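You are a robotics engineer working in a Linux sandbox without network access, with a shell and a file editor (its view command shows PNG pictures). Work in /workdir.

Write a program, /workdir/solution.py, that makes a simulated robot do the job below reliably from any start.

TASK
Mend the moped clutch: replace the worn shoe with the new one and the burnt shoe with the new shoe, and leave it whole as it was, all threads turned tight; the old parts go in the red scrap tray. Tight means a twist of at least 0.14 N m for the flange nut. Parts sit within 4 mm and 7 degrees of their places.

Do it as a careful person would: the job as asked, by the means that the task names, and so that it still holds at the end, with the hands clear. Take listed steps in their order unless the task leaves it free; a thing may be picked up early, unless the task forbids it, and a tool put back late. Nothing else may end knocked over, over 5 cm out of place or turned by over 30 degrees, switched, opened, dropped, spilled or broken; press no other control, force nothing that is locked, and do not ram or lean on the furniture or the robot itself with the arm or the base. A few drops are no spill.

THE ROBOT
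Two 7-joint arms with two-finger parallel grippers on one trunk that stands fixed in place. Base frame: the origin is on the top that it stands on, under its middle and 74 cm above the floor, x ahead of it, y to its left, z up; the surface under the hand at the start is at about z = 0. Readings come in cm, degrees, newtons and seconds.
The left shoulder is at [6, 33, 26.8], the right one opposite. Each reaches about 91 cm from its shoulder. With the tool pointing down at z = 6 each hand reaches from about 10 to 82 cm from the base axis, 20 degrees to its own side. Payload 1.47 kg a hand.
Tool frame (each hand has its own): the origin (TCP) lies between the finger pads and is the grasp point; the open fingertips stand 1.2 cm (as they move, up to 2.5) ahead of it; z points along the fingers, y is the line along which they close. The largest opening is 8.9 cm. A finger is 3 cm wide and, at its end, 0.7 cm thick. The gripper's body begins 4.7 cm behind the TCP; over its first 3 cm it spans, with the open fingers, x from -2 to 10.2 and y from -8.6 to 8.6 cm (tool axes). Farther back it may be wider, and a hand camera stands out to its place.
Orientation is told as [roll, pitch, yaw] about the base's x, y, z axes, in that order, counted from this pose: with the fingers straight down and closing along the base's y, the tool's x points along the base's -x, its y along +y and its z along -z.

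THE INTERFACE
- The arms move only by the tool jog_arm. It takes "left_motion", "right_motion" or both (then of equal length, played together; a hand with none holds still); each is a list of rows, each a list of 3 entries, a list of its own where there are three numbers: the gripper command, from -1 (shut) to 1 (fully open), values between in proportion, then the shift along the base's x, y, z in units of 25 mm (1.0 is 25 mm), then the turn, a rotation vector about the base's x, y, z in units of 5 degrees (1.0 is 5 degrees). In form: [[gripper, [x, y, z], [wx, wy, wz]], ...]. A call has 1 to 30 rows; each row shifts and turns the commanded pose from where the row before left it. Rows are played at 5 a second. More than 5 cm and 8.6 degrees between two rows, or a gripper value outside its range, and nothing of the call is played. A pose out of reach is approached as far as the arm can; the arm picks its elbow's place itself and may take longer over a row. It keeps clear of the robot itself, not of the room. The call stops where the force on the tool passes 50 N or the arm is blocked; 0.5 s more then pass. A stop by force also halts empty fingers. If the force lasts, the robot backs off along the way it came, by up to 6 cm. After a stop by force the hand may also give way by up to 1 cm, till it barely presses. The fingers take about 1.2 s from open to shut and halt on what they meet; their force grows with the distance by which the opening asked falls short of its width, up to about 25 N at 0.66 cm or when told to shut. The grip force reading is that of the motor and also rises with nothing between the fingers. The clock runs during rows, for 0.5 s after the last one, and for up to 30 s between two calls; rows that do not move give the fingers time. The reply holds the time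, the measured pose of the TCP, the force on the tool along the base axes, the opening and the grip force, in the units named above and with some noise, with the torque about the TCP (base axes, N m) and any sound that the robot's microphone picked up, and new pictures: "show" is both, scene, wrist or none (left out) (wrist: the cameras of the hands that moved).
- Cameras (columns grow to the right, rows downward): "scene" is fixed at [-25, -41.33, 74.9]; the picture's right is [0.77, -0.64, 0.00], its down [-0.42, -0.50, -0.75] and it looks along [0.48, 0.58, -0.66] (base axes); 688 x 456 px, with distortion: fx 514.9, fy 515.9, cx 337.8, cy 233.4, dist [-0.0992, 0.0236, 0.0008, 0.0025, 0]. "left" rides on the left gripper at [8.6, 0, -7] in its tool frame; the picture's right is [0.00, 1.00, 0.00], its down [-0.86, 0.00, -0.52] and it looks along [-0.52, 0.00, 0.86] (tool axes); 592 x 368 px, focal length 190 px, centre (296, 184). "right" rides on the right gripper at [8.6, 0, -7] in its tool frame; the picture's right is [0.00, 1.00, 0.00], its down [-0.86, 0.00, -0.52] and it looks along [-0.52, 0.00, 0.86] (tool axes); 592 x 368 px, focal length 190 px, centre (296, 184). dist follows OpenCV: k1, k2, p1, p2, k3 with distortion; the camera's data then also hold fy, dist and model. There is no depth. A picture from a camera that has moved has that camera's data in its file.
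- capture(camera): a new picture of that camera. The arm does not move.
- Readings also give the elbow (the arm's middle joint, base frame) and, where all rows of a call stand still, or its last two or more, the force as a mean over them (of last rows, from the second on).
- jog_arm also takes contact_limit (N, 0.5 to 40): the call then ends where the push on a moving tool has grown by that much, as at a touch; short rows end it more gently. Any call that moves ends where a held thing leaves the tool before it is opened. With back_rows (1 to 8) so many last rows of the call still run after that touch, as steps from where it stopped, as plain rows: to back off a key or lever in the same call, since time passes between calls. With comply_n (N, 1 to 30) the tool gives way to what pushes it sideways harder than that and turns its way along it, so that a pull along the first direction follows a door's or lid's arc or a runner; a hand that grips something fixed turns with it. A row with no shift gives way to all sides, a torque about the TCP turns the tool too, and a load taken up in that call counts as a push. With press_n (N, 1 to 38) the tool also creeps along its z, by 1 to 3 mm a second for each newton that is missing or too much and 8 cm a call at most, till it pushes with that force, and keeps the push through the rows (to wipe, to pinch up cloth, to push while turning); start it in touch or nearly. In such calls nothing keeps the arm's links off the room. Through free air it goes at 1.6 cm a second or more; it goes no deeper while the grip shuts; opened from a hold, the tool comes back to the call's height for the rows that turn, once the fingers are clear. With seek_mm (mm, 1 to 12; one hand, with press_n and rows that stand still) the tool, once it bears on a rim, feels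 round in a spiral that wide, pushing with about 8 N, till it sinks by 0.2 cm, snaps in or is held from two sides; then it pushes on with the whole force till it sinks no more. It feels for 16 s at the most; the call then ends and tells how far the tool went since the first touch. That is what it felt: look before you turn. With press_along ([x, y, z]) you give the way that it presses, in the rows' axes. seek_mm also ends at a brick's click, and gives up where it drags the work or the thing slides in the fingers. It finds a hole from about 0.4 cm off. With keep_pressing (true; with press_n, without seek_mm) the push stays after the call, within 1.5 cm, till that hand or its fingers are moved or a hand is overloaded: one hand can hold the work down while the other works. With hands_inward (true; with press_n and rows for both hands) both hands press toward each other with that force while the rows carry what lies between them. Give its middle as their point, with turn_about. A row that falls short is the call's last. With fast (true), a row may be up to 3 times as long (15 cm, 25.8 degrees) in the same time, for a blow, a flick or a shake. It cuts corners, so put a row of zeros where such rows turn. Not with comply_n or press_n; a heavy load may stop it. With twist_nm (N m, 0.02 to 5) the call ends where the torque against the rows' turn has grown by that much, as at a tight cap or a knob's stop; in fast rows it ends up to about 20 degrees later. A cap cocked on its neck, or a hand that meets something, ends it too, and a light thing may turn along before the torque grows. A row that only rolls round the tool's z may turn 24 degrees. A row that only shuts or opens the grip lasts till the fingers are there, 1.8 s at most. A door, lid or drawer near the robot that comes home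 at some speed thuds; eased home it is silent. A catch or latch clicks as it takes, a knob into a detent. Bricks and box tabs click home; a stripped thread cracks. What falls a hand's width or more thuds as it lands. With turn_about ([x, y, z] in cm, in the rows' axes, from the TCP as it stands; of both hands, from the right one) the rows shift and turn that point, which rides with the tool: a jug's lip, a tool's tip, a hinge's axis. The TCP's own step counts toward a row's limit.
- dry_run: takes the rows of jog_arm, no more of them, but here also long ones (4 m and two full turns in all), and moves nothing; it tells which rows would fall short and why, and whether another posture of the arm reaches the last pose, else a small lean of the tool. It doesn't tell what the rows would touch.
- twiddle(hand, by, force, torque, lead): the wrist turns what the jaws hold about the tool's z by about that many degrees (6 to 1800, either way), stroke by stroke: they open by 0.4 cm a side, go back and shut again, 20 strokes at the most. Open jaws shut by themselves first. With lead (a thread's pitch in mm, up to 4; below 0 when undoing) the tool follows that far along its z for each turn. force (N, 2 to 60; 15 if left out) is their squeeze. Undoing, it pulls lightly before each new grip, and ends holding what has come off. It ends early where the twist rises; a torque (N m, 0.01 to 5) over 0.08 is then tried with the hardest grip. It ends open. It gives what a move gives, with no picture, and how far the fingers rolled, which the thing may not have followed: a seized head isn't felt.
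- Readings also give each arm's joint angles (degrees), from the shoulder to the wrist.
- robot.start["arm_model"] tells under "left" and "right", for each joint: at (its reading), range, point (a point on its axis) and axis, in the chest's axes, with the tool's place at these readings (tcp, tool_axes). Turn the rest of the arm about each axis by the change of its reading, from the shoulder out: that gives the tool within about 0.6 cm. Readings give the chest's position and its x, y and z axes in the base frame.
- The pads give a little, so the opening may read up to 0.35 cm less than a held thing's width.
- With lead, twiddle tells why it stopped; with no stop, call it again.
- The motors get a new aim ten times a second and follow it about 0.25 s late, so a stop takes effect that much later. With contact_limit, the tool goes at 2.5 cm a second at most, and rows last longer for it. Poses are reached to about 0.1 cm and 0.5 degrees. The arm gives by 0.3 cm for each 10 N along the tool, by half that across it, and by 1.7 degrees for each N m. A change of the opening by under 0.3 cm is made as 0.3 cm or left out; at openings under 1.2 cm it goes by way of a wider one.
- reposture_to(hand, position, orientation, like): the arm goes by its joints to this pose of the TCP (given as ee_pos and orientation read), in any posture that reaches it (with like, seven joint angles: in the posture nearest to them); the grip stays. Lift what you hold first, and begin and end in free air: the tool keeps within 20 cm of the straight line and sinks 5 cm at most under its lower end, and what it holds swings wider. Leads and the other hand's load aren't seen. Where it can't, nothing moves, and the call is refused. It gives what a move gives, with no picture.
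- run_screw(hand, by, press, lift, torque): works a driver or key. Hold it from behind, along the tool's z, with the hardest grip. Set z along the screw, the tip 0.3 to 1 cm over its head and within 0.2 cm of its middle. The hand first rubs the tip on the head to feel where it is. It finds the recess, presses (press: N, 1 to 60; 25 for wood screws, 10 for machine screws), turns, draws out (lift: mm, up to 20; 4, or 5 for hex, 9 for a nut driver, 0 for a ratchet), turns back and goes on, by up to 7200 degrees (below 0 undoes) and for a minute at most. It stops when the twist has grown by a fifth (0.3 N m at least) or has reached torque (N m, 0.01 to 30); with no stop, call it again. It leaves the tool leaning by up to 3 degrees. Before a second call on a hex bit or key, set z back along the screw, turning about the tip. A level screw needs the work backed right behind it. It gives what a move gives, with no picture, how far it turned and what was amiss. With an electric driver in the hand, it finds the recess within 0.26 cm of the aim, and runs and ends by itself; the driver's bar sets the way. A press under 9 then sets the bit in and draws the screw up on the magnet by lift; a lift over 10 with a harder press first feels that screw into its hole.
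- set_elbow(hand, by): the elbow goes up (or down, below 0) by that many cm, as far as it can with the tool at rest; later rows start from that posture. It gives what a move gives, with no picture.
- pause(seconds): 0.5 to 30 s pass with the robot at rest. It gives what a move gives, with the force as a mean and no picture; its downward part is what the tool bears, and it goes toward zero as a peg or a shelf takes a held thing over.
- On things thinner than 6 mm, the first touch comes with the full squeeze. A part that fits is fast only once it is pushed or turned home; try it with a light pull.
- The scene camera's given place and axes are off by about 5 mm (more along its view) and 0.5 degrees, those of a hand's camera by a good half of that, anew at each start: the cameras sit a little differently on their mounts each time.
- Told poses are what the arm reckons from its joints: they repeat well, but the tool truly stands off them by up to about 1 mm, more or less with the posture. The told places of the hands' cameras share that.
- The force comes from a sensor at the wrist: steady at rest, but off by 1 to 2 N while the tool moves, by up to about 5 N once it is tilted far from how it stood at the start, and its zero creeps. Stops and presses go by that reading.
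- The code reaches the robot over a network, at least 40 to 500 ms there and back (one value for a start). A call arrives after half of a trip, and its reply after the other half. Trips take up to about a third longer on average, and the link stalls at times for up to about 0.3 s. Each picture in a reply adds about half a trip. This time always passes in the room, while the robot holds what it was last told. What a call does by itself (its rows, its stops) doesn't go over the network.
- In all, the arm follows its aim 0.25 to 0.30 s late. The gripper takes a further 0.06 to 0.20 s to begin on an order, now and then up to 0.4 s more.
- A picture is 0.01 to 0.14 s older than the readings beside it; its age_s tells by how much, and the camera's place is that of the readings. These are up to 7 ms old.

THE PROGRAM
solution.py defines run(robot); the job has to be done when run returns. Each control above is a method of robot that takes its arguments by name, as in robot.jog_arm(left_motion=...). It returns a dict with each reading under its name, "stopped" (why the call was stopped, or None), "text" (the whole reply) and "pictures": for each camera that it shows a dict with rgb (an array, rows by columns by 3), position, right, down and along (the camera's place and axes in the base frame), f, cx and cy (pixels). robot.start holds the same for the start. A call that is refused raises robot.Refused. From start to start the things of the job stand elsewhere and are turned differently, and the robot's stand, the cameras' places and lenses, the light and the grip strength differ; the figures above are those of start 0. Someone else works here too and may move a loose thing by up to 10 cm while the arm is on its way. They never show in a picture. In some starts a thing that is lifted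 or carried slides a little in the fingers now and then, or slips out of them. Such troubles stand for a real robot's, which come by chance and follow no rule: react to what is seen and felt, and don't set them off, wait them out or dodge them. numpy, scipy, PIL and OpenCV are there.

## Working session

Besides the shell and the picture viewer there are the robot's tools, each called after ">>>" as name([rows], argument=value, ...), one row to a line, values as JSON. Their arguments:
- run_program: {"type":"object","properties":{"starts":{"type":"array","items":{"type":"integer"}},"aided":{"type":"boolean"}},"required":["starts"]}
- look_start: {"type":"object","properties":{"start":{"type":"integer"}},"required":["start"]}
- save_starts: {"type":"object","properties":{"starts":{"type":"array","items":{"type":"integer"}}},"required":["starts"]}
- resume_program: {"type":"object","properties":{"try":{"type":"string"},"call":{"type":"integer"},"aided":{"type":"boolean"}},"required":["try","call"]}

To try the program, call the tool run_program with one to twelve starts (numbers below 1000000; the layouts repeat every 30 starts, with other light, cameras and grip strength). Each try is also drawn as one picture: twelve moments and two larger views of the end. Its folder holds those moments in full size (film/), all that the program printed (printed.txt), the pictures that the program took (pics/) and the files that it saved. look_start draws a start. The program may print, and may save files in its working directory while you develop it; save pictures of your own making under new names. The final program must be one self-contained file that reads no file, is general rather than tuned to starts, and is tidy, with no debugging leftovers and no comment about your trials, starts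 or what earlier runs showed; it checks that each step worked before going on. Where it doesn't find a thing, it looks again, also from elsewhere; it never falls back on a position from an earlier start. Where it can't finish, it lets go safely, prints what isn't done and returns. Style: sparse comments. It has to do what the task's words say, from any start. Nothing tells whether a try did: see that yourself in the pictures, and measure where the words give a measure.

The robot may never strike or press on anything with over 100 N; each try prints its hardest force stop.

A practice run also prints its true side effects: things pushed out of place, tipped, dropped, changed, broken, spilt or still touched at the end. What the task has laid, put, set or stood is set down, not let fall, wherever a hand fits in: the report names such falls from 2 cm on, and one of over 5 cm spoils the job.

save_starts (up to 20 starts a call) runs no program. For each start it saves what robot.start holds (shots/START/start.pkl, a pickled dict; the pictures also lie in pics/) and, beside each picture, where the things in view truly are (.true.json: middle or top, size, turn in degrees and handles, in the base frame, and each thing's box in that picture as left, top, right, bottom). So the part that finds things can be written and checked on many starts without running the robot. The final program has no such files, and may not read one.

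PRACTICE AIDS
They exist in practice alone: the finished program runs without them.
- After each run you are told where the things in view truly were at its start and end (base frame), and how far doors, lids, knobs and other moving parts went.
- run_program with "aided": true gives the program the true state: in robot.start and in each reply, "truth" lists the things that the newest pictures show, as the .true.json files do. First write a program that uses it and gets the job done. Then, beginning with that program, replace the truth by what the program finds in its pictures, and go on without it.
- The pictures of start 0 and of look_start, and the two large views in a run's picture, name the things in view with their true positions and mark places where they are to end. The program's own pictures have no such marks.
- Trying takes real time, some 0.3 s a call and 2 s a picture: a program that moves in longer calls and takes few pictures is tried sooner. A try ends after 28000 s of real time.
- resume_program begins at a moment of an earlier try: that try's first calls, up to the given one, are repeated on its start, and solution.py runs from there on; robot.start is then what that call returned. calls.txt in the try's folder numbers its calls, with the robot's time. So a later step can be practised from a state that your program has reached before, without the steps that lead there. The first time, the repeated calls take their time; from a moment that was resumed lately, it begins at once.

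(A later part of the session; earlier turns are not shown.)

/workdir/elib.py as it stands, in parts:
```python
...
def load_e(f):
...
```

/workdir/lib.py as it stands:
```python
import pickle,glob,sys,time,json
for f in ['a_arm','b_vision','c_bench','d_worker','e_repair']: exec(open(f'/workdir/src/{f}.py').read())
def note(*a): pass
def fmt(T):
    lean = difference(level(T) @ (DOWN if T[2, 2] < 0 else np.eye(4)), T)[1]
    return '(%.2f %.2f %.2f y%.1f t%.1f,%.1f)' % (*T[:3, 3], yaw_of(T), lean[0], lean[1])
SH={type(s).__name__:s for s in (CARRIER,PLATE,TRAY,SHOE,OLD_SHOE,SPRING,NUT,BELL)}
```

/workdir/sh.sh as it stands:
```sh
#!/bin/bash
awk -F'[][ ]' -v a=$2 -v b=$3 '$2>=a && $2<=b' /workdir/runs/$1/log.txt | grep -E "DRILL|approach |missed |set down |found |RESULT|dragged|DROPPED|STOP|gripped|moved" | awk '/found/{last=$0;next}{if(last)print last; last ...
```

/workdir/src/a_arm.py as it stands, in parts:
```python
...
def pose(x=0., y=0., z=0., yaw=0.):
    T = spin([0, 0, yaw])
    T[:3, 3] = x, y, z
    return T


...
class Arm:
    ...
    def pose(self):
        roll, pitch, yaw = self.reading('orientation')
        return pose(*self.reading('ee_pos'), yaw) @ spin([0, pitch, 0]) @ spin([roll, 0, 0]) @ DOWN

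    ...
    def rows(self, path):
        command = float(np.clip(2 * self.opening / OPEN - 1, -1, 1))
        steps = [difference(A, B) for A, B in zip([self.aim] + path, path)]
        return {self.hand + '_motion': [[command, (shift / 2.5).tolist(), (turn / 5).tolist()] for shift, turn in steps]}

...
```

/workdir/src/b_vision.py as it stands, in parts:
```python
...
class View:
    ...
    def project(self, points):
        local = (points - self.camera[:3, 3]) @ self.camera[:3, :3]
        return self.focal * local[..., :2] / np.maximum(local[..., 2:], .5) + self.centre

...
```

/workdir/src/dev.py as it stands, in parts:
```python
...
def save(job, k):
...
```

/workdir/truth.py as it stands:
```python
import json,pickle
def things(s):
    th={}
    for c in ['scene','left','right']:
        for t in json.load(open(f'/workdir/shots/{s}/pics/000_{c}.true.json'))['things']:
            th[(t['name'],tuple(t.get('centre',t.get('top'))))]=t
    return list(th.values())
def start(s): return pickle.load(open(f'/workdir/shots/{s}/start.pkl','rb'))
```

```bash
cd /workdir && cat src/b_vision.py
```

```text
# ---------------------------------------------------------------- pictures

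TINTS = {'yellow': (.5, .5, -1), 'orange': (1, -1, 0), 'blue': (-.8, -.2, 1), 'red': (1, -.5, -.5),
         'light': (.33, .33, .33), 'any': (0, 0, 0)}


def between(value, low, high, soft=.04):
    return np.clip(np.minimum(value - low, high - value) / (2 * soft) + .5, 0, 1)


class View:
    """A picture of the hand camera. mount is the error of the camera's told pose."""

    def __init__(self, picture, mount, hand, width):
        self.rgb = picture['rgb'].astype(np.float32)
        self.light = 255 * (self.rgb / 255) ** 1.6
        told = pose(*picture['position'])
        told[:3, :3] = np.transpose([picture['right'], picture['down'], picture['along']])
        self.camera = told @ mount
        self.focal = picture['f']
        self.centre = np.array([picture['cx'], picture['cy']]) - .5
        self.size = np.array(self.rgb.shape[1::-1])
        self.fingers = self.cover([apply(hand, finger_points(width, side)) for side in (1, -1)], 2)
        self.fingers[int(.88 * self.size[1]):] = True
        self.colours = self.classify()

    def classify(self):
        red, green, blue = cv2.split(np.log(cv2.GaussianBlur(self.rgb, (0, 0), .6) + 4))
        r, b = red - green, blue - green
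        greenish = (between(r, -.5, -.12) * between(b, -.4, .08) > .5) & ~self.fingers
        bright = green - np.median(green[greenish] if greenish.any() else green)
        if greenish.mean() > .05:  # the mat serves as a colour reference
            r, b = r - np.median(r[greenish]) - .25, b - np.median(b[greenish]) - .14
        colours = {'mat': between(r, -.5, -.13) * between(b, -.4, .04),
                   'yellow': between(r, -.1, .5) * between(b, -9, -.7),
                   'orange': between(r, .2, .85) * between(b, -9, -.15),
                   'red': between(r, .7, 9) * between(b, -.5, .4),
                   'blue': between(r, -9, -.15) * between(b, .2, 9),
                   'brass': between(r, -.05, .4) * between(b, -9, -.14),
                   'grey': between(r, -.13, .15) * between(b, -.2, .2)}
        colours['light'] = colours['grey'] * between(bright, .4, 9, .15)
        colours['plain'] = between(r, -.13, .3) * between(b, -.35, .2)
        colours['bluish'] = between(b, .14, 9)
        return {name: (image * ~self.fingers).astype(np.float32) for name, image in colours.items()}

    def unlike(self, mask):
        """How far each pixel's colour is from the usual one within a mask, from 0 to 1."""
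        shades = np.log(self.rgb + 4)
        usual = np.median(shades[mask & ~self.fingers], 0) if (mask & ~self.fingers).any() else 0
        unlike = between(norm(shades - usual, axis=2), .45, 99, .15)
        return cv2.morphologyEx(unlike, cv2.MORPH_CLOSE, np.ones((3, 3), np.uint8))

    def darker(self, mask):
        """How far each pixel is darker in red than is usual within a mask, from 0 to 1; print does not count."""
        shade = cv2.morphologyEx(np.log(self.rgb[..., 0] + 4), cv2.MORPH_CLOSE, np.ones((11, 11), np.uint8))
        return between(np.median(shade[mask]) - shade, .2, 99, .08)

    def project(self, points):
        local = (points - self.camera[:3, 3]) @ self.camera[:3, :3]
        return self.focal * local[..., :2] / np.maximum(local[..., 2:], .5) + self.centre

    def ground(self, z):
        """The point at height z that each pixel looks at."""
        pixels = (np.indices(self.size).T - self.centre) / self.focal
        rays = np.dstack([pixels, np.ones(pixels.shape[:2])]) @ self.camera[:3, :3].T
        return self.camera[:3, 3] + rays * (z - self.camera[2, 3]) / np.minimum(rays[..., 2:], -1e-3)

    def cover(self, solids, grow=1):
        """Mask of the pixels that convex point sets hide, grown or shrunk by some pixels."""
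        mask = np.zeros(self.rgb.shape[:2], np.uint8)
        for points in solids:
            cv2.fillConvexPoly(mask, cv2.convexHull(np.round(self.project(points)).astype(np.int32)), 1)
        return (cv2.dilate if grow > 0 else cv2.erode)(mask, np.ones((2 * abs(grow) + 1,) * 2, np.uint8)) > 0

    def sample(self, image, points):
        """An image's values at a two-dimensional array of points, 0 outside."""
        pixels = self.project(points).astype(np.float32)
        return cv2.remap(image, pixels[..., 0], pixels[..., 1], cv2.INTER_LINEAR)

    def match(self, edges, T, hidden, reach):
        """For each visible model point: the point, the picture's edge near it, its normal, and if there is one."""
        eye = apply(inv(T), self.camera[:3, 3])
        local, tangent, outward = edges[:, :3], edges[:, 3:6], edges[:, 6:9]
        pixels = self.project(apply(T, local))
        facing = ((eye - local) * outward).sum(1) / norm(eye - local, axis=1)
        seen = ((pixels > 3) & (pixels < self.size - 4)).all(1) & ((edges[:, 12] == 0) | (facing * edges[:, 12] > .03))
        column, row = np.round(pixels[seen]).astype(int).T
        seen[seen] = ~hidden[row, column]
        local, pixels, tint = local[seen], pixels[seen], edges[seen, 9:12]
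        if not seen.any():
            return local, pixels, pixels, seen[seen]
        along = self.project(apply(T, local + .01 * tangent[seen])) - pixels
        normal = along[:, ::-1] * [1, -1] / norm(along, axis=1)[:, None]
        normal *= np.sign(((self.project(apply(T, local + .01 * outward[seen])) - pixels) * normal).sum(1))[:, None]
        offsets = np.arange(-reach - 1, reach + 1.1, .5)
        grid = (pixels[:, None] + normal[:, None] * offsets[:, None]).astype(np.float32)
        profile = cv2.remap(self.light, grid[..., 0], grid[..., 1], cv2.INTER_CUBIC, borderMode=cv2.BORDER_REPLICATE)
        fall = profile[:, :-2] - profile[:, 2:]
        fall = np.where(tint.any(1)[:, None], (fall * tint[:, None]).sum(2), norm(fall, axis=2) / 1.7)
        before, peak, after = fall[:, :-2], fall[:, 1:-1], fall[:, 2:]
        strong = (peak >= before) & (peak >= after) & (peak > .8 + .03 * profile[:, 2:-2].mean(2))
        merit = np.where(strong, peak, 0) * np.exp(-.5 * (offsets[2:-2] / reach) ** 2)
        best = np.arange(len(local)), merit.argmax(1)
        curve = np.minimum(before[best] - 2 * peak[best] + after[best], -1e-6)
        offset = offsets[2:-2][best[1]] + .25 * np.clip((before[best] - after[best]) / curve, -2, 2)
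        return local, pixels + normal * offset[:, None], normal, merit[best] > 0


class Fit:
    """Fits the edges of a rigid group, given as (shape, offset) members, to pictures.

    spread is the leeway of the pose along and about its own axes; solids hide the edges that lie below their tops.
    """

    def __init__(self, members, views, start, spread, solids=(), reaches=(6, 4, 2.5, 1.5), mount_spread=(0,) * 6):
        spread = np.r_[spread, mount_spread, .25]
        free = np.flatnonzero(spread)
        state = np.zeros(13)
        pairs = [(view, shape, offset,
                  view.fingers | view.cover([s for s in solids if s[:, 2].max() > (start @ offset)[2, 3] + shape.top]))
                 for view in views for shape, offset in members]

        def placed(x):
            """Each member's pose as the camera would see it without the mount error x."""
            T, undo = start @ nudge(x[:6]), inv(nudge(x[6:12]))
            return [view.camera @ undo @ inv(view.camera) @ T @ offset for view, _, offset, _ in pairs]

        def residuals(x):
            return np.concatenate([((pair[0].project(apply(T, local)) - edge) * normal).sum(1) + x[12]
                                   for pair, T, (local, edge, normal, _) in zip(pairs, placed(x), matches)])

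        for reach in reaches:
            matches = [view.match(shape.edges(apply(inv(T), view.camera[:3, 3])), T, hidden, reach)
                       for (view, shape, _, hidden), T in zip(pairs, placed(state))]
            found = np.concatenate([match[3] for match in matches])
            for _ in range(3):
                error = residuals(state)
                J = np.transpose([(residuals(state + 1e-3 * np.eye(13)[k]) - error) / 1e-3 for k in free])
                weight = found / (1 + (error / (.3 * reach)) ** 2) ** 2 / (.25 * reach) ** 2
                normal_matrix = J.T @ (J * weight[:, None]) + np.diag(spread[free] ** -2)
                state[free] -= np.linalg.solve(normal_matrix, J.T @ (weight * error) + state[free] / spread[free] ** 2)
        self.pose, self.mount = start @ nudge(state[:6]), nudge(state[6:12])
        self.count = int((found & (abs(residuals(state)) < .8)).sum())
        self.share = self.count / max(len(found), 1)
        self.good = self.share > members[0][0].share and self.count >= members[0][0].count


def spot(shape, view, area, height=0., cell=.3):
    """Poses within area (x0, x1, y0, y1) at which the picture has a shape's colours, as (score, pose), best first."""
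    half = int(max(abs(points[:, :2]).max() for points, _, _ in shape.colours) / cell * 1.42) + 1
    xs, ys = (np.arange(low - half * cell, high + (half + 1) * cell, cell) for low, high in (area[:2], area[2:]))
    grid = np.stack(np.meshgrid(xs, ys, [height], indexing='ij'), -1)[:, :, 0]
    layers = [view.sample(view.colours[colour], grid + [0, 0, points[0, 2]]) for points, colour, _ in shape.colours]
    yaws = np.arange(0, shape.period, shape.yaw_step)
    scores = np.zeros((len(yaws), len(xs), len(ys)), np.float32)
    for score, yaw in zip(scores, yaws):
        for layer, (points, _, weight) in zip(layers, shape.colours):
            kernel = np.zeros((2 * half + 1,) * 2, np.float32)
            cells = np.round(apply(pose(yaw=yaw), points)[:, :2] / cell).astype(int) + half
            np.add.at(kernel, tuple(cells.T), weight / len(points))
            score += cv2.filter2D(layer, -1, kernel, borderType=cv2.BORDER_CONSTANT)
    scores, grid = scores[:, half:-half, half:-half], grid[half:-half, half:-half]
    best, found = scores.max(0), []
    while len(found) < 4 and best.max() > shape.score:
        i, j = np.unravel_index(best.argmax(), best.shape)
        found.append((float(best[i, j]), pose(*grid[i, j], yaws[scores[:, i, j].argmax()])))
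        best[norm(grid - grid[i, j], axis=2) < shape.spacing] = 0
    return found


def match_outline(shape, views, evidence, near, reach, floor, tilt):
    """The pose, within 45 degrees of a tilt, at which a shape covers most evidence, and how well (about 1 at best).

    evidence holds, for each view, an image for each of the shape's hues.
    """
    rng = np.random.default_rng(0)
    skin, normals = (shape.skin[0] - shape.middle).astype(np.float32), shape.skin[1].astype(np.float32)
    hue, size = shape.hue_at(shape.skin[0]), norm(skin, axis=1).mean()

    def scores(turns, places, blurred, n):
        R = turns.as_matrix().astype(np.float32).transpose(0, 2, 1)
        points, outward, total = skin[:n] @ R + places[:, None].astype(np.float32), normals[:n] @ R, 0
        for view, images in zip(views, blurred):
            sight = view.camera[:3, 3] - places
            facing = (outward @ (sight / norm(sight, axis=1)[:, None])[..., None].astype(np.float32))[..., 0]
            for k, image in enumerate(images):
                mine = hue[:n] == k
                total += 4 * (np.maximum(facing[:, mine], 0) * view.sample(image, points[:, mine])).sum(1) / n / len(views)
        ground, z = floor.under(points, 0), points[..., 2]
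        sunk = np.clip(ground - z - .2 * (ground > 0), 0, .5).mean(1) + np.maximum(-z.min(1), 0)
        support = np.where(floor.hill(points) > 0, 1, floor.under(points, 1))
        afloat = np.maximum((z - support).min(1) - .2, 0)
        steady = np.exp(60 * ((R[:, :, 2] @ shape.rests.T).max(1) - 1))
        ruled_out = (abs(np.degrees(np.arccos(np.clip(R[:, 2, 2], -1, 1))) - tilt) > 45) | (floor.hill(places) > 2)
        return total - .5 * sunk - .1 * afloat + .06 * steady * (ground.max(1) < 1) - ruled_out

    step = max(.4, reach / 70)
    xs, ys = (np.arange(-reach, reach + step, step) + centre for centre in apply(near, shape.middle)[:2])
    grid = np.stack(np.meshgrid(xs, ys, np.arange(.5, 11, .5), indexing='ij'), -1).reshape(len(xs), -1, 3)
    hull = np.mean([view.sample(cv2.GaussianBlur(np.max(images, 0), (0, 0), 2 * size), grid)
                    for view, images in zip(views, evidence)], 0)
    above = grid[..., 2] - floor.under(grid, 4)
    weight = np.exp(12 * (hull - (floor.hill(grid) > 2.)) - .5 * np.maximum(above - size, 0), dtype=float).ravel()
    places = grid.reshape(-1, 3)[rng.choice(weight.size, 4000 if tilt == 90 else 2500, p=weight / weight.sum())]
    places += rng.normal(0, .25 * size, places.shape)
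    turns = Rotation.from_euler('zxz', rng.uniform([0, tilt - 35, 0], [360, tilt + 35, 360], places.shape), degrees=True)
    for stage in range(8):
        scale, n = .75 ** stage, int(80 * 1.42 ** stage)
        blurred = [[cv2.GaussianBlur(image, (0, 0), .6 + size * scale) for image in images] for images in evidence]
        best = scores(turns, places, blurred, n)
        keep = np.argsort(-best)[:len(best) // 2]
        turns, places, best = turns[keep], places[keep], best[keep]
        for _ in range(6 + 7 * stage):
            stride = scale * rng.random((len(best), 1))
            new_turns = Rotation.from_rotvec(rng.normal(0, .35, places.shape) * stride) * turns
            new_places = places + rng.normal(0, .2 * size, places.shape) * stride
            score = scores(new_turns, new_places, blurred, n)
            better = score > best
            turns = Rotation.from_quat(np.where(better[:, None], new_turns.as_quat(), turns.as_quat()))
            places, best = np.where(better[:, None], new_places, places), np.maximum(score, best)
    k = best.argmax()
    return pose(*places[k]) @ spin(turns[k].as_rotvec(degrees=True)) @ pose(*-shape.middle), float(best[k])


# ---------------------------------------------------------------- shapes

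def edge(points, tangent, outward, tint, facing=0):
    """Edge points; the tint falls in the outward direction. facing 1 or -1: only seen from outside or inside."""
    n = len(points)
    return np.c_[points, np.broadcast_to(tangent, (n, 3)), np.broadcast_to(outward, (n, 3)),
                 np.tile([*TINTS[tint], facing], (n, 1))]


def arc(radius, first, last, z, n, tint, sign=1, facing=0, centre=(0, 0, 0)):
    angles = first + (last - first) * (np.arange(n) + .5) / n
    return edge(polar(radius, angles, z) + centre, polar(1, angles + 90), polar(sign, angles), tint, facing * sign)


def outline(corners, z, n, tint, sign=1, facing=0, closed=True):
    corners = np.c_[np.array(corners)[:, :2], np.full(len(corners), z)]
    sides = list(zip(corners, np.roll(corners, -1, 0)))[:None if closed else -1]
    return np.vstack([edge(a + np.outer((np.arange(n) + 1) / (n + 1), b - a), (b - a) / norm(b - a),
                           sign * np.cross(b - a, [0, 0, 1]) / norm(b - a), tint, facing * sign) for a, b in sides])


def oblong(x, y, z=0.):
    return np.array([(x, -y, z), (x, y, z), (-x, y, z), (-x, -y, z)], float)


def ring(radius, z=0., n=24, centre=(0, 0, 0)):
    return polar(radius, np.arange(n) * 360 / n, z) + centre


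def border(corners, n=8):
    return np.vstack([np.linspace(a, b, n, endpoint=False) for a, b in zip(corners, np.roll(corners, -1, 0))])


def prism(corners, bottom, top):
    return np.vstack([corners * [1, 1, 0] + [0, 0, z] for z in (bottom, top)])


def sector(inner, outer, first, last):
    return polar(np.array([[inner], [outer]]), np.linspace(first, last, 4)).reshape(-1, 3)


class Grip:
    """A pose of the tool in a part's frame, the width that it meets, and how far the fingers open for it."""

    def __init__(self, T, width, opening, cost=0.):
        self.pose, self.width, self.opening, self.cost = T, width, opening, cost

    @cached_property
    def hand(self):
        """The hand's points in the tool frame, with the fingers open and shut."""
        return np.vstack([hand_points(self.opening), hand_points(self.width)])


class Shape:
    """A kind of thing: its edges, its colours as (points, colour, weight), and the convex solids that it is made of.

    A loose one has grips for when it lies upright, and pinches (point, closing axis, width) for when it does not.
    It comes clear of its seat at rise, goes in with a force of push, and is home within that distance of the seat.
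    If it misses, it feels for the seat in a spiral, whose width in mm is given for the first try and for later ones.
    When it is being turned upright, it may be let go as high as fall; slope limits how far its own x axis and the
    fingers' closing line may then be off level. One that rolls is turned from one resting face to the next.
    """
    period, yaw_step, spacing, score = 360, 6, 5., .6
    share, count, fall, slope, rolls, spirals = .5, 30, 1.2, 1., False, (0, 0)
    lines, underside, covers, hues, lookalikes = None, None, [], ['plain'], [EYE]
    grips, seated_grips, turns = [], None, [EYE]

    @property
    def top(self):
        """Solids that rise above this height can hide the edges."""
        return max(self.lines[:, 2].max() + .6, 1.3)

    @cached_property
    def skin(self):
        """Points spread over the surface, in random order, and their outward normals."""
        rng, hulls = np.random.default_rng(0), [ConvexHull(solid) for solid in self.solids]
        faces = np.vstack([hull.points[hull.simplices] for hull in hulls])
        areas = norm(np.cross(faces[:, 1] - faces[:, 0], faces[:, 2] - faces[:, 0]), axis=1).cumsum()
        chosen = rng.permutation(np.searchsorted(areas, np.linspace(0, areas[-1], 1500, endpoint=False)))
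        points = (faces[chosen] * rng.dirichlet((1, 1, 1), len(chosen))[..., None]).sum(1)
        normals = np.vstack([hull.equations[:, :3] for hull in hulls])[chosen]
        beyond = np.c_[points + .03 * normals, np.ones(len(points))]
        outside = np.all([(beyond @ hull.equations.T).max(1) > 0 for hull in hulls], 0)
        return points[outside], normals[outside]

    @cached_property
    def points(self):
        return np.vstack(self.solids + [self.skin[0][:60]])

    @cached_property
    def middle(self):
        return self.skin[0].mean(0)

    @cached_property
    def rests(self):
        """The directions that can point up while it lies on a level top."""
        planes = ConvexHull(self.points).equations
        feet = self.middle - planes[:, :3] * (planes @ [*self.middle, 1])[:, None]
        return -planes[(feet @ planes[:, :3].T + planes[:, 3]).max(1) < 1e-3, :3]

    def hue_at(self, points):
        return np.zeros(len(points), int)

    def edges(self, eye):
        return self.lines if eye[2] > 0 or self.underside is None else self.underside


class Plate(Shape):
    period, hues = 180, ['brass']
    bolts = oblong(4.1, 5.9)
    lines = np.vstack([outline(oblong(5.18, 7.), .77, 30, 'yellow', facing=-1),
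                       outline(oblong(5.18, 7.), 0, 30, 'yellow', facing=1)]
                      + [outline(ring(.56, n=6, centre=bolt), z, 3, 'yellow', -1, facing)
                         for bolt in bolts for z, facing in ((1.22, -1), (.77, 1))])
    colours = [(border(oblong(4.7, 6.6, .8))[abs(border(oblong(4.7, 6.6))[:, 1]) > 4], 'yellow', .7),
               (border(oblong(6.6, 8.2)), 'mat', .5), (ring(3., .8), 'mat', -.5)]
    solids = [prism(oblong(5.2, 7), 0, .8)]
    covers = [prism(ring(5.7), 2.8, 7), prism(ring(1.6), 7, 9.9)]
    score, share = .55, .65


class Carrier(Shape):
    solids = ([prism(ring(4.75), 2.8, 3.5), prism(ring(.85), 3.5, 6.6), prism(ring(.6), 6.6, 9.9)]
              + [prism(ring(1.1, n=8, centre=(0, pin, 0)), 3.5, 5.5) for pin in (3.7, -3.7)]
              + [prism(ring(.56, n=6, centre=bolt), 0, 1.25) for bolt in Plate.bolts])


class Tray(Shape):
    period, spacing, hues = 180, 10., ['red']
    lines = outline(oblong(9.4, 7.4), 2.5, 26, 'red', facing=-1)
    colours = [(np.vstack([border(oblong(9.2, 7.2, 2.)), border(oblong(8.4, 6.4, 2.))]), 'red', .6),
               (border(oblong(11., 9., 2.)), 'mat', .4), (border(oblong(10.3, 8.3, 2.)), 'red', -.4)]
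    solids = [prism(oblong(9.6, 7.6), 0, .4)] + [prism(oblong(*half) + side * np.array(middle), 0, 2.5)
                                                 for half, middle in (((.3, 7.6), (9.3, 0, 0)), ((9.6, .3), (0, 7.3, 0)))
                                                 for side in (1, -1)]
    ends = [oblong(2.6, 5.9, .4) + [x, 0, 0] for x in (6.3, -6.3)]  # one of them bears a printed label
    share = .7


PIVOT = np.array([3.7, 0, 0])
POSTS = polar(3.7, np.array([37.5, 132.5]))


def shoe_edges(tint):
    return np.vstack([arc(2.51, 3, 150, 1.83, 40, tint, -1), arc(4.89, 2, 21, 1.83, 6, tint),
                      arc(1.18, 180, 360, 1.83, 20, tint, centre=PIVOT),
                      arc(.39, 0, 360, 1.83, 14, tint, -1, centre=PIVOT),
                      outline(polar(np.array([4.5, 2.5]), 152.6), 1.83, 10, tint, closed=False)])


def shoe_solids(radius):
    corners = [sector(2.5, radius, a, a + 32) for a in (24, 56, 88, 120)]
    corners += [sector(2.5, 4.88, 0, 24), ring(1.18, n=10, centre=PIVOT)]
    return [prism(c, 0, 1.85) for c in corners] + [prism(ring(.25, n=6, centre=post), 1.8, 2.8) for post in POSTS]


class Shoe(Shape):
    lines = np.vstack([shoe_edges('light'), arc(4.46, 27, 146, 1.81, 40, 'light'), arc(5.17, 27, 146, 1.8, 40, 'orange'),
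                       outline(polar(np.array([4.5, 5.2]), 23.6), 1.8, 3, 'orange', closed=False),
                       outline(polar(np.array([5.2, 4.5]), 148.7), 1.8, 3, 'orange', closed=False)])
    underside = lines * (np.arange(13) != 2)
    face = polar(np.array([[3.], [3.9]]), np.arange(-10, 150, 8), 1.8).reshape(-1, 3)
    around = np.vstack([polar(6., np.arange(0, 160, 12), 1.8), polar(1.6, np.arange(30, 150, 20), 1.8),
                        polar(3.7, np.array([-32, 166]), 1.8)])
    colours = [(polar(4.83, np.arange(28, 146, 5), 1.8), 'orange', .4), (face, 'light', .35),
               (around, 'light', -.25), (around, 'mat', .25)]
    solids = shoe_solids(5.18)
    share, play, hues = .7, (.3, .15, .3, 1, 3, 3), ['plain', 'orange']
    rise, push, home, spirals, seated_grips = 2.2, 4.5, .35, (0, 2), 3
    grips = [Grip(tool(*polar(3.7, angle, .75 + .024 * abs(lean)), angle + side) @ spin([0, lean, 0]) @ pose(z=-2),
                  3., 4.1, .8 * abs(lean) + .06 * abs(angle - 85))
             for lean in (0, 10, -10, 18, -18, 26, -26) for side in (90, -90)
             for angle in (85, 73, 97, 61, 109, 49, 121, 37, 133)]
    turns = [pose(yaw=yaw) for yaw in (0, 9, -9)]  # it slides through the fingers along its arc
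    pinches = ([(polar(3.7, angle, .9), polar(1, angle), 2.75) for angle in range(20, 150, 15)]
               + [(PIVOT + [0, 0, .9], polar(1, angle), 2.4) for angle in (-20, 0, 20)]
               + [(polar(3.7, angle, .9), (0, 0, 1), 1.8) for angle in (0, 70, 85, 100)])

    def hue_at(self, points):
        return (norm(points[:, :2], axis=1) > 4.5) & (points[:, 1] > .44 * points[:, 0]) & (len(self.hues) > 1)


class OldShoe(Shoe):
    lines = np.vstack([shoe_edges('any'), arc(4.92, 27, 146, 1.8, 40, 'any')])
    underside = lines * (np.arange(13) != 2)
    colours = [(Shoe.face, 'grey', .65), (Shoe.around, 'grey', -.35), (Shoe.around, 'mat', .35)]
    solids = shoe_solids(4.95)
    share, hues = .6, ['plain']


class Spring(Shape):
    period, spacing, count, hues = 180, 2.5, 20, ['bluish']
    eyes = np.array([(2.5, 0, 0), (-2.5, 0, 0)])
    lines = np.vstack([np.vstack([arc(.54, first, first + 280, .16, 14, 'blue', centre=eye),
                                  arc(.31, 0, 360, .16, 12, 'blue', -1, centre=eye)])
                       for eye, first in zip(eyes, (-140, 40))])
    colours = [(np.array([(x, y, .55) for x in np.linspace(-1.2, 1.2, 9) for y in (-.25, 0, .25)]), 'blue', .6),
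               (np.vstack([ring(.42, .15, 8, eye) for eye in eyes]), 'blue', .4),
               (border(oblong(3.6, 1.1, .5)), 'blue', -.8)]
    lookalikes = [pose(z=.54) @ spin([roll, 0, 0]) @ pose(z=-.54) for roll in range(0, 360, 45)]
    solids = ([prism(polar(.56, np.arange(22.5, 360, 45)), -1.45, 1.45)[:, ::-1] + [0, 0, .52]]
              + [prism(ring(.54, n=10, centre=eye), 0, .18) for eye in eyes])
    play = (.2, .1, .1, 1, 2, 1.5)
    rise, push, home, fall, slope, rolls = 1.4, 2.5, .45, .1, .3, True
    grips = [Grip(pose(yaw=yaw) @ tool(1.9, 0, 2.72, 0), 1.04, 1.9) for yaw in (0, 180)]
    pinches = ([((x, 0, .54), polar(1, angle)[::-1], 1.04) for x in (0, 1.5, -1.5) for angle in range(0, 180, 15)]
               + [((0, 0, .1), (1, 0, 0), 6.05)])

    def edges(self, eye):
        side = np.cross([1, 0, 0], eye - [0, 0, .56])
        side /= norm(side)
        axis = np.linspace([-1.1, 0, .56], [1.1, 0, .56], 10)
        return np.vstack([self.lines] + [edge(axis + .48 * s, [1, 0, 0], s, 'blue') for s in (side, -side)])


class Nut(Shape):
    period, yaw_step, spacing, count, score, hues = 60, 15, 2.5, 14, .5, ['brass']
    lines = np.vstack([outline(ring(.99, n=6), 1.28, 4, 'yellow', facing=-1),
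                       arc(.53, 0, 360, 1.28, 16, 'yellow', -1), arc(1.08, 0, 360, .1, 30, 'yellow', facing=1)])
    underside = np.vstack([arc(1.08, 0, 360, 0, 30, 'yellow'), arc(.53, 0, 360, 0, 16, 'yellow', -1)])
    lookalikes = [pose(yaw=yaw) for yaw in (0, 20, 40)]
    colours = [(ring(.72, 1.28, 12), 'brass', .65), (ring(2.1, .6), 'mat', .35), (ring(2.1, .6), 'brass', -.6)]
    solids = [prism(ring(1.08, n=12), 0, .25), prism(ring(.99, n=6), .25, 1.3)]
    play = (.15, .05, .03, .3, .3, .3)
    rise, push, home, spirals = 1.05, 3., .18, (3, 3)
    grips = [Grip(tool(0, 0, 2.8, yaw), 1.68, 3.2) for yaw in range(0, 360, 60)]
    pinches = [((0, 0, .65), polar(1, angle), 2.) for angle in range(0, 180, 15)]


class Bell(Shape):
    period, spacing, count = 60, 8., 50
    holes = polar(3.6, np.arange(30, 360, 60))
    lines = np.vstack([arc(5.57, 0, 360, 3.36, 120, 'any', facing=-1), arc(5.65, 0, 360, 0, 80, 'any', facing=1)]
                      + [arc(.81, 0, 360, 3.38, 16, 'light', -1, centre=hole) for hole in holes])
    underside = np.vstack([arc(5.65, 0, 360, 0, 80, 'any'), arc(5.33, 0, 360, 0, 80, 'light', -1)])
    lookalikes = [pose(yaw=yaw) for yaw in (0, 20, 40)]
    colours = [(np.vstack([ring(5., 3.4), polar(3.6, np.arange(0, 360, 60), 3.4)]), 'light', .7),
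               (holes + [0, 0, 3.4], 'light', -.3), (ring(6.8, 3.4), 'mat', .3), (ring(6.4, 3.4), 'light', -.4)]
    solids = [prism(ring(5.65), 0, 3.4), prism(ring(1.56, n=12), 3.4, 5.)]
    play = (.2, .15, .3, 1, 2, 3)
    rise, push, home, spirals = 6.8, 7., .3, (0, 3)
    grips = [Grip(tool(0, 0, 6.05, yaw), 3.1, 4.6) for yaw in range(0, 360, 30)]
    pinches = ([((0, 0, 4.7), polar(1, angle), 3.1) for angle in range(0, 180, 15)]
               + [(polar(4.8, angle, 1.7), (0, 0, 1), 3.4) for angle in range(0, 360, 30)]
               + [(polar(5.45, angle, 1.1), polar(1, angle), .5) for angle in range(0, 360, 30)])


PLATE, CARRIER, TRAY = Plate(), Carrier(), Tray()
SHOE, OLD_SHOE, SPRING, NUT, BELL = Shoe(), OldShoe(), Spring(), Nut(), Bell()
```

```bash
cd /workdir && cat src/dev.py; cat xdrill2.py; cat t26.py; ls runs/048_start4 | head -50; ls runs/048_start4/pics | wc -l
```

```text
import builtins, pickle, base64, traceback, time, zlib
LOG = open('log.txt', 'w')
CALLS = [0]
CLOCK = [0.]
TRUTH = {}
def fmt(T):
    lean = difference(level(T) @ (DOWN if T[2, 2] < 0 else np.eye(4)), T)[1]
    return '(%.2f %.2f %.2f y%.1f t%.1f,%.1f)' % (*T[:3, 3], yaw_of(T), lean[0], lean[1])
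def note(*a):
    out, a = [], list(a)
    while a:
        x = a.pop(0)
        if isinstance(x, Fit):
            T = a.pop(0); s, r = difference(T, x.pose)
            if T[2, 2] < 0: s, r = T[:3, :3].T @ s, T[:3, :3].T @ r
            x = '%s n%d %.2f d%s r%s' % ('ok' if x.good else 'BAD', x.count, x.share, s.round(2), r.round(1))
        elif isinstance(x, np.ndarray): x = x.round(2)
        elif isinstance(x, float): x = round(x, 2)
        elif isinstance(x, str): x = x.replace('\n', ' | ')
        out.append(x)
    builtins.print('[%d %.0f]' % (CALLS[0], CLOCK[0]), *out, file=LOG, flush=True)
class Spy:
    def __init__(self, robot): self.r = robot; self.start = robot.start; self.Refused = robot.Refused
    def __getattr__(self, name):
        def call(**k):
            CALLS[0] += 1
            job = JOB[0]
            if name == 'jog_arm' and SLIP and job.load and job.arm.held_width and 'contact_limit' not in k and len(k['left_motion']) > 7 and SLIPS.get(id(job.load), 0) < SLIP[0] and RNG.random() < SLIP[1]:
                n = RNG.integers(1, min(len(k['left_motion']), SLIP[2])); SLIPS[id(job.load)] = SLIPS.get(id(job.load), 0) + 1
                rows = k['left_motion'][:n + 3]
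                for row in rows[n:]: row[0] = min(1., 2 * (job.arm.width + .8) / OPEN - 1)
                self.r.jog_arm(left_motion=rows); k = dict(left_motion=[[-1, [0, 0, 0], [0, 0, 0]]] * 2); CALLS[0] += 1
                note('INJECT', job.load.name, int(n))
            reply = getattr(self.r, name)(**k)
            CLOCK[0] = reply.get('t', CLOCK[0])
            if name == 'capture' and k['camera'] == 'left':
                arm = JOB[0].arm
                pickle.dump((reply['pictures']['left'], arm.pose, arm.width, JOB[0].camera_error, [(p.name, type(p.shape).__name__, p.pose, getattr(p.holder, 'name', 'arm' if p.holder else None)) for p in JOB[0].parts], reply.get('truth')), open('c%03d.pkl' % CALLS[0], 'wb'))
                TRUTH['t'] = reply.get('truth')
            if name == 'dry_run' and 'fall short' in reply['text']: note('   short:', reply['text'].split('(row')[1][:70].replace('\n', ' '))
            if name not in ('capture', 'dry_run') and 'passed its limit' in (reply['stopped'] or ''): note('   FORCE', name, reply['stopped'][:110], reply['left_ee_pos'], reply['left_orientation'], reply['left_joint angles'], [(f.name, f.lineno) for f in traceback.extract_stack()][-8:])
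            if name == 'jog_arm' and reply['stopped'] and 'contact_limit' not in k: note('   STOP', reply['stopped'][:70], reply['left_ee_pos'], reply['left_width'])
            if name != 'capture' and name != 'dry_run' and 'sound' in reply['text'].lower(): note('   SOUND', [l for l in reply['text'].split('\n') if 'sound' in l.lower()])
            return reply
        return call
_examine = Worker.examine
def examine(self, part, views, reach):
    pickle.dump(dict(views=[(v.rgb.astype(np.uint8), v.camera, v.focal, v.centre, v.fingers) for v in views], reach=reach, k=self.parts.index(part), hills=self.floor.hills.astype(np.float16), truth=TRUTH.get('t'),
                     parts=[(p.name, type(p.shape).__name__, p.pose) for p in self.parts]), open('e%03d.pkl' % CALLS[0], 'wb'))
    T, ok = _examine(self, part, views, reach)
    mid = apply(T, (part.shape.points.min(0) + part.shape.points.max(0)) / 2)
    true = [t for t in TRUTH.get('t') or [] if part.name in t['name'] and 'centre' in t]
    true = min(true, key=lambda t: norm(mid - t['centre'])) if true else None
    note('   found', part.name, ok, mid, 'yaw %.0f tilt %.0f' % (yaw_of(T), tilt_of(T)), 'TRUE', true and (true['centre'], true['yaw'], true.get('tilt')))
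    return T, ok
Worker.examine = examine
JOB = [None]
SLIP, SLIPS, RNG = None, {}, np.random.default_rng()
SHAPES = dict(CARRIER=CARRIER, PLATE=PLATE, TRAY=TRAY, SHOE=SHOE, OLD_SHOE=OLD_SHOE, SPRING=SPRING, NUT=NUT, BELL=BELL)
def save(job, k):
    P = job.parts
    def ref(v):
        if isinstance(v, Part): return ('part', P.index(v))
        if isinstance(v, list) and v and isinstance(v[0], Part): return ('parts', [P.index(p) for p in v])
        return ('plain', v)
    d = dict(step=k, calls=CALLS[0], start={n: job.robot.start[n] for n in ('arm_model', 'chest position', 'chest axes')},
             arm={n: v for n, v in vars(job.arm).items() if n in ('aim', 'opening', 'held_width')},
             hills=job.floor.hills.astype(np.float16),
             parts=[(p.name, [n for n, s in SHAPES.items() if s is p.shape][0], p.offset, p.seat,
                     None if p.grip is None else p.shape.grips.index(p.grip),
                     'arm' if p.holder is job.arm else P.index(p.holder) if p.holder else None) for p in P],
             rest={n: ref(v) for n, v in vars(job).items() if n not in ('robot', 'arm', 'parts', 'floor', 'views', 'held_by', 'chance')})
    open('state%02d.txt' % k, 'w').write('%d\n%s' % (CALLS[0], base64.b64encode(zlib.compress(pickle.dumps(d))).decode()))
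def restore(robot, text):
    d = pickle.loads(zlib.decompress(base64.b64decode(text)))
    CALLS[0] = d['calls']
    robot.start = {**robot.pause(seconds=.5), **d['start']}
    job = Repair(robot); vars(job.arm).update(d['arm'])
    for name, shape, offset, seat, grip, _ in d['parts']:
        p = job.add(name, SHAPES[shape], offset); p.seat = seat; p.grip = None if grip is None else p.shape.grips[grip]
    for p, row in zip(job.parts, d['parts']): p.holder = job.arm if row[5] == 'arm' else None if row[5] is None else job.parts[row[5]]
    for n, (kind, v) in d['rest'].items(): setattr(job, n, job.parts[v] if kind == 'part' else [job.parts[i] for i in v] if kind == 'parts' else v)
    job.camera_error = getattr(job, 'mount', job.camera_error)
    job.floor = Floor.__new__(Floor); job.floor.hills = d['hills'].astype(np.float32); job.floor.update(job.solids())
    return job, d['step'] + 1
def run(robot):
    robot = Spy(robot); t0 = time.time()
    job, first = restore(robot, STATE) if STATE else (Repair(robot), 0)
    JOB[0] = job
    try:
        for k, (name, step) in enumerate(job.steps()):
            if first <= k <= LAST:
                note('=====', k, name, 'real %.0f' % (time.time() - t0))
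                job.persist(step); save(job, k)
        job.withdraw(); note('END', 'real %.0f' % (time.time() - t0)); print('END')
    except Exception as e:
        note('FAILED', repr(e), [(f.name, f.lineno) for f in traceback.extract_tb(e.__traceback__)]); print('FAILED', repr(e))

def truth_of(job, part):
    mid = apply(part.pose, (part.shape.points.min(0) + part.shape.points.max(0)) / 2)
    true = [t for t in TRUTH.get('t') or [] if part.name in t['name'] and 'centre' in t and all(norm(apply(p.pose, p.shape.middle) - t['centre']) > 2 for p in job.parts if p.shape is part.shape and p is not part)]
    true = min(true, key=lambda t: norm(mid - t['centre'])) if true else None
    return true and (true['centre'], true['yaw'], true.get('tilt'))
def run(robot):
    robot = Spy(robot); t0 = time.time()
    job = JOB[0] = Repair(robot); first = 0
    for upto, what, tumble, real in PLAN:
        for k, (name, step) in enumerate(job.steps()):
            if first <= k <= upto: job.persist(step)
        first = upto + 1; drill(job, t0, what, tumble, real)
def drill(job, t0, DRILL, TUMBLE, REAL):
    arm = job.arm
    job.new[0].grip, job.new[0].seat = job.old[0].grip or SHOE.grips[0], job.old[0].seat @ swung(SWING)
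    parts = dict(nut=[job.nut], bell=[job.bell], spring=job.springs[:1], shoe=job.new[:1])
    pool = [p for n in DRILL for p in parts[n]]
    def drop(part):
        job.fetch(part)
        while job.held_by is not part.grip:
            job.park(part); job.fetch(part)
        if RNG.random() < TUMBLE:
            job.floor.update(job.solids(but=[arm]))
            spots = [pose(x, y) for x in range(20, 46, 2) for y in range(-10, 30, 2) if 28 < arm.bearing(pose(x, y))[0] < 56 and job.floor.room(ring(2., centre=(x, y, 0))) >= 2]
            for _ in range(50):
                goal = spots[RNG.integers(len(spots))] @ pose(z=8.5, yaw=RNG.uniform(0, 360)) @ DOWN @ spin([RNG.choice([-1, 1]) * RNG.uniform(25, 50), RNG.uniform(-20, 20), 0])
                if arm.strain(goal) < 5 and job.travel(goal): break
            note('===== DRILL tumble', part.name)
            part.place(part.pose); arm.grip(arm.width + 1.2); arm.follow([arm.aim] * 5); return
        goal = raised(job.plate.pose @ part.seat @ inv(part.offset), part.shape.rise + .7 + THREAD * (part is job.nut))
        job.must_travel(goal) if RNG.random() < 2 else None
        job.floor.update(job.solids(but=[arm]))
        away = at_height(pose(*polar(15, RNG.uniform(-20, 110))) @ goal, goal[2, 3] - part.seat[2, 3] - part.shape.rise + 3)
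        path = next(Route(arm, job.floor, part, away).paths())
        path = [T for T in path[:int(RNG.uniform(*FRACTION) * len(path)) + 1] if apart(T @ part.offset, job.plate.pose) < 12]
        if arm.reaches(path): arm.follow(path)
        note('===== DRILL', part.name, fmt(inv(job.plate.pose) @ part.pose))
        part.place(part.pose); arm.grip(arm.width + 1.2); arm.follow([arm.aim] * 5)
    while time.time() - t0 < REAL and pool:
        part = pool[RNG.integers(len(pool))]
        try:
            job.persist(partial(drop, part)); t1 = CLOCK[0]
            job.locate(part)
            first = (round(tilt_of(part.pose)), float(round(part.pose[2, 3], 1)))
            job.persist(partial(job.put_aside, part))
            job.persist(partial(job.fetch, part)); job.persist(partial(job.put_aside, part))
            job.circle(part.pose, 15, (0,))
            note('RESULT', part.name, first, 'ok', truth_of(job, part), round(CLOCK[0] - t1))
        except Exception as e:
            note('FAILED', repr(e), [(f.name, f.lineno) for f in traceback.extract_tb(e.__traceback__)][1:])
            note('RESULT', part.name, repr(e)); pool = [p for p in pool if p is not part]
            try:
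                if job.load: job.load.place(at_height(job.load.pose, 0))
                arm.grip(min(arm.width + 2, OPEN)); job.rise(22); job.circle(job.plate.pose, 24, (0,)); true = truth_of(job, part)
                if not true or norm(true[0][:2] - job.plate.pose[:2, 3]) < 9: break
                part.place(pose(*true[0][:2], 0, true[1]) @ pose(*-part.shape.middle[:2]))
            except Exception as e:
                note('GIVEN UP', repr(e)); break
    note('END')
exec(open('/workdir/elib.py').read())
from multiprocessing import Pool
def one(f):
    job,part,views,d=load_e(f)
    T,s=job.examine(part,views,d['reach'])
    mid=apply(T,(part.shape.points.min(0)+part.shape.points.max(0))/2)
    tr=[(t['centre'],t['yaw'],t.get('tilt')) for t in d['truth'] or [] if part.name in t['name'] and 'centre' in t]
    return '%s %s r%d %.2f %s y%.0f t%.0f | %s'%(f[5:],part.name,d['reach'],s,mid.round(1),yaw_of(T),tilt_of(T),tr)
if __name__=='__main__':
    for r in Pool(6).map(one,sys.argv[1:]): print(r)
c008.pkl
c011.pkl
c014.pkl
c017.pkl
c020.pkl
c023.pkl
c030.pkl
c033.pkl
c036.pkl
c043.pkl
c060.pkl
c074.pkl
c077.pkl
c080.pkl
c083.pkl
c086.pkl
c089.pkl
c092.pkl
c095.pkl
c098.pkl
c108.pkl
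c111.pkl
c114.pkl
c117.pkl
c120.pkl
c123.pkl
c126.pkl
c129.pkl
c132.pkl
c142.pkl
c145.pkl
c148.pkl
c151.pkl
c154.pkl
c157.pkl
c160.pkl
c163.pkl
c173.pkl
c176.pkl
c179.pkl
c182.pkl
c185.pkl
c188.pkl
c191.pkl
c194.pkl
c204.pkl
c207.pkl
c210.pkl
c213.pkl
c216.pkl
386
```

```bash
cd /workdir && ./sh.sh 048_start4 90 720 170 | head -60
```

```text
[98 300] found 0.81 [34.32 7.93 1.49] yaw -89 tilt 66  ([34.2, 7.9, 1.0], -43.0, 102)
[100 313] approach 174.45 1101 0 (34.30 7.86 5.08 y150.0 t0.0,0.0)
[103 322] dragged [1.75 3.03 0. ] True (34.30 7.86 5.08 y150.0 t0.0,0.0) (35.95 10.86 4.36 y150.0 t0.1,-0.2) None
[132 360] found 0.78 [35.01 8.73 1.44] yaw -98 tilt 37  ([34.9, 8.6, 1.0], 39.0, 101)
[134 375] approach 157.22 1188 0 (35.25 8.50 4.98 y60.0 t0.0,0.0)
[137 384] dragged [3.03 1.75 0. ] True (35.25 8.50 4.98 y60.0 t0.0,0.0) (38.41 10.15 4.36 y60.0 t-0.3,-0.2) None
[163 424] found 0.78 [39.14 13.93 1.01] yaw 77 tilt 95  ([34.9, 8.6, 1.0], 39.0, 101)
[165 437] approach 24.28 105 2.0 (39.14 13.93 2.43 y59.4 t0.0,0.0)
[167 440] missed 3.31 2.81
[194 481] found 0.77 [38.96 14.06 1.01] yaw 60 tilt 95  ([34.9, 8.6, 1.0], 39.0, 101)
[196 494] approach 24.31 105 2.0 (38.96 14.06 2.43 y59.1 t-0.0,-0.0)
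[198 497] missed 3.31 2.59
[225 538] found 0.84 [38.68 14.13 0.65] yaw 3 tilt 180  ([34.9, 8.6, 1.0], 39.0, 101)
[227 548] approach 66.41 262 2.0 (38.68 14.13 2.47 y-132.3 t0.0,0.0)
[229 552] missed 3.31 1.93
[259 589] found 0.83 [36.81 14.31 0.65] yaw 2 tilt 0  ([34.9, 8.6, 1.0], 39.0, 101)
[261 603] approach 18.99 2 1.68 (36.81 14.31 2.80 y61.6 t0.0,0.0)
[287 641] found 0.77 [39.79 13.5 1.01] yaw 69 tilt 95  ([34.9, 8.6, 1.0], 39.0, 101)
[289 655] approach 24.52 88 2.0 (39.79 13.50 2.43 y52.2 t0.0,0.0)
[291 658] missed 3.28 1.97
[318 699] found 0.77 [39.09 13.99 1.01] yaw 62 tilt 95  ([34.9, 8.6, 1.0], 39.0, 101)
[320 713] approach 24.26 106 2.0 (39.09 13.99 2.43 y61.0 t-0.0,-0.0)
[323 717] missed 3.31 2.77
[350 757] found 0.85 [39.19 13.87 0.65] yaw -4 tilt 180  ([34.9, 8.6, 1.0], 39.0, 101)
[352 767] approach 66.54 281 2.0 (39.19 13.87 2.47 y-124.0 t0.0,0.0)
[354 770] missed 3.28 2.55
[381 806] found 0.84 [38.96 13.9 0.65] yaw 0 tilt 0  ([34.9, 8.6, 1.0], 39.0, 101)
[383 819] approach 8.38 3 1.68 (38.96 13.90 2.80 y60.4 t0.0,0.0)
[412 858] found 0.84 [36.8 14.13 0.65] yaw 60 tilt 180  ([34.9, 8.6, 1.0], 39.0, 101)
[415 874] approach 69.44 131 2.0 (37.15 14.74 2.47 y59.7 t0.0,0.0)
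[417 877] missed 3.28 1.94
[444 918] found 0.77 [38.89 13.96 1.01] yaw 81 tilt 95  ([34.9, 8.6, 1.0], 39.0, 101)
[446 931] approach 24.17 107 2.0 (38.89 13.96 2.43 y63.6 t0.0,0.0)
[448 934] missed 3.28 1.96
[475 975] found 0.84 [39.07 13.81 0.65] yaw -1 tilt 0  ([34.9, 8.6, 1.0], 39.0, 101)
[477 984] approach 28.36 3 1.68 (39.07 13.81 2.80 y-121.5 t0.0,0.0)
[503 1017] found 0.77 [38.92 13.96 1.01] yaw 81 tilt 95  ([34.9, 8.6, 1.0], 39.0, 101)
[505 1030] approach 27.37 107 2.0 (38.92 13.96 2.43 y63.7 t0.0,0.0)
[508 1035] missed 3.28 1.96
[535 1075] found 0.85 [38.83 13.98 0.65] yaw -1 tilt 180  ([34.9, 8.6, 1.0], 39.0, 101)
[537 1084] approach 66.63 259 2.0 (38.83 13.98 2.47 y-120.6 t0.0,0.0)
[539 1088] missed 3.25 1.93
[566 1123] found 0.84 [39.48 13.54 0.65] yaw 60 tilt 0  ([34.9, 8.6, 1.0], 39.0, 101)
[568 1136] approach 8.39 5 1.68 (39.48 13.54 2.80 y60.2 t0.0,0.0)
[569 1136] moved (39.48 13.54 0.00 y0.2 t0.0,0.0) (28.74 13.92 0.00 y-11.8 t0.0,0.0)
[594 1174] found 0.83 [39.85 13.26 0.65] yaw 59 tilt 0  ([34.9, 8.6, 1.0], 39.0, 101)
[596 1187] approach 11.61 5 1.68 (39.85 13.26 2.80 y59.3 t0.0,0.0)
[622 1226] found 0.77 [39.92 13.37 1.01] yaw -142 tilt 95  ([34.9, 8.6, 1.0], 39.0, 101)
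[624 1239] approach 24.41 95 2.0 (39.92 13.37 2.43 y55.1 t0.0,0.0)
[626 1243] missed 3.31 1.96
[653 1284] found 0.84 [39.37 13.58 0.65] yaw 2 tilt 180  ([34.9, 8.6, 1.0], 39.0, 101)
[655 1298] approach 67.12 257 2.0 (39.37 13.58 2.47 y47.2 t0.0,0.0)
[657 1301] missed 3.31 1.94
[684 1343] found 0.83 [39.59 13.39 0.65] yaw 59 tilt 0  ([34.9, 8.6, 1.0], 39.0, 101)
[686 1356] approach 8.43 3 1.68 (39.59 13.39 2.80 y58.6 t0.0,0.0)
[712 1394] found 0.77 [39.29 13.67 1.01] yaw -140 tilt 95  ([34.9, 8.6, 1.0], 39.0, 101)
[712 1394] RESULT Mishap('the nut could not be picked up')
```

```bash
cd /workdir && cat elib.py mont.py | head -70; cat > t36.py <<'EOF'
exec(open('/workdir/elib.py').read())
import sys
from PIL import Image
out=sys.argv[1]; rows=[]
for f in sys.argv[2:]:
    job,part,views,d=load_e(f)
    tr=[t for t in d['truth'] or [] if part.name in t['name'] and 'centre' in t]
    c=np.array(tr[0]['centre']) if tr else part.pose[:3,3]
    row=[]
    for v in views[:5]:
        u=v.project(c[None])[0].astype(int); img=np.pad(v.rgb.astype(np.uint8),((200,200),(200,200),(0,0)))
        crop=img[u[1]+200-60:u[1]+200+60,u[0]+200-75:u[0]+200+75]
        if crop.shape[:2]!=(120,150): crop=np.zeros((120,150,3),np.uint8)
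        row.append(cv2.resize(crop,None,fx=2,fy=2,interpolation=cv2.INTER_CUBIC))
    while len(row)<5: row.append(np.zeros_like(row[0]))
    rows.append(np.hstack(row))
Image.fromarray(np.vstack(rows)).save(out)
EOF
python t36.py v/a.png runs/048_start4/e098.pkl runs/048_start4/e132.pkl runs/048_start4/e163.pkl; ls runs/048_start4/e*.pkl | head
```

```text
exec(open('/workdir/lib.py').read())
from truth import start
def load_e(f):
    d=pickle.load(open(f,'rb')); s=int(f.split('start')[1].split('/')[0])
    class R: pass
    R.start=start(27); job=Repair(R)
    for name,sh,P in d['parts']: job.add(name,SH[sh],P)
    job.plate,job.tray=job.parts[:2]
    if not any(p.shape is CARRIER for p in job.parts): job.add('carrier',CARRIER,EYE,job.plate)
    job.floor=Floor.__new__(Floor); job.floor.hills=d['hills'].astype(np.float32); job.floor.update(job.solids())
    views=[]
    for rgb,cam,foc,cen,fing in d['views']:
        v=View.__new__(View); v.rgb=rgb.astype(np.float32); v.light=255*(v.rgb/255)**1.6; v.camera,v.focal,v.centre,v.fingers=cam,foc,cen,fing
        v.size=np.array(rgb.shape[1::-1]); v.colours=v.classify(); views.append(v)
    return job,job.parts[d['k']],views,d
import sys,pickle,cv2,numpy as np
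def load(f):
    if f.endswith('.pkl'): return pickle.load(open(f,'rb'))[0]['rgb'][...,::-1]
    return cv2.imread(f)
def mont(files,out,sc=1.0,cols=2,flip=False,crop=None):
    ims=[load(f) for f in files]
    if crop: ims=[i[crop[1]:crop[3],crop[0]:crop[2]] for i in ims]
    if flip: ims=[i[::-1,::-1] for i in ims]
    ims=[cv2.resize(np.ascontiguousarray(i),None,fx=sc,fy=sc,interpolation=cv2.INTER_CUBIC) for i in ims]
    H=max(i.shape[0] for i in ims);W=max(i.shape[1] for i in ims)
    rows=(len(ims)+cols-1)//cols
    m=np.zeros((rows*H,cols*W,3),np.uint8)
    for k,i in enumerate(ims):
        m[k//cols*H:k//cols*H+i.shape[0],k%cols*W:k%cols*W+i.shape[1]]=i
        cv2.putText(m,files[k].split('/')[-1].rsplit('.',1)[0],(k%cols*W+4,k//cols*H+14),0,0.5,(0,255,255),1)
    cv2.imwrite(out,m)
if __name__=='__main__':
    import argparse
    a=argparse.ArgumentParser();a.add_argument('f',nargs='+');a.add_argument('-o',default='/workdir/v/m.png');a.add_argument('-s',type=float,default=1);a.add_argument('-c',type=int,default=2);a.add_argument('--flip',action='store_true');a.add_argument('--crop',type=int,nargs=4)
    a=a.parse_args();mont(a.f,a.o,a.s,a.c,a.flip,a.crop)
runs/048_start4/e083.pkl
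runs/048_start4/e098.pkl
runs/048_start4/e117.pkl
runs/048_start4/e132.pkl
runs/048_start4/e151.pkl
runs/048_start4/e163.pkl
runs/048_start4/e182.pkl
runs/048_start4/e194.pkl
runs/048_start4/e213.pkl
runs/048_start4/e225.pkl
```

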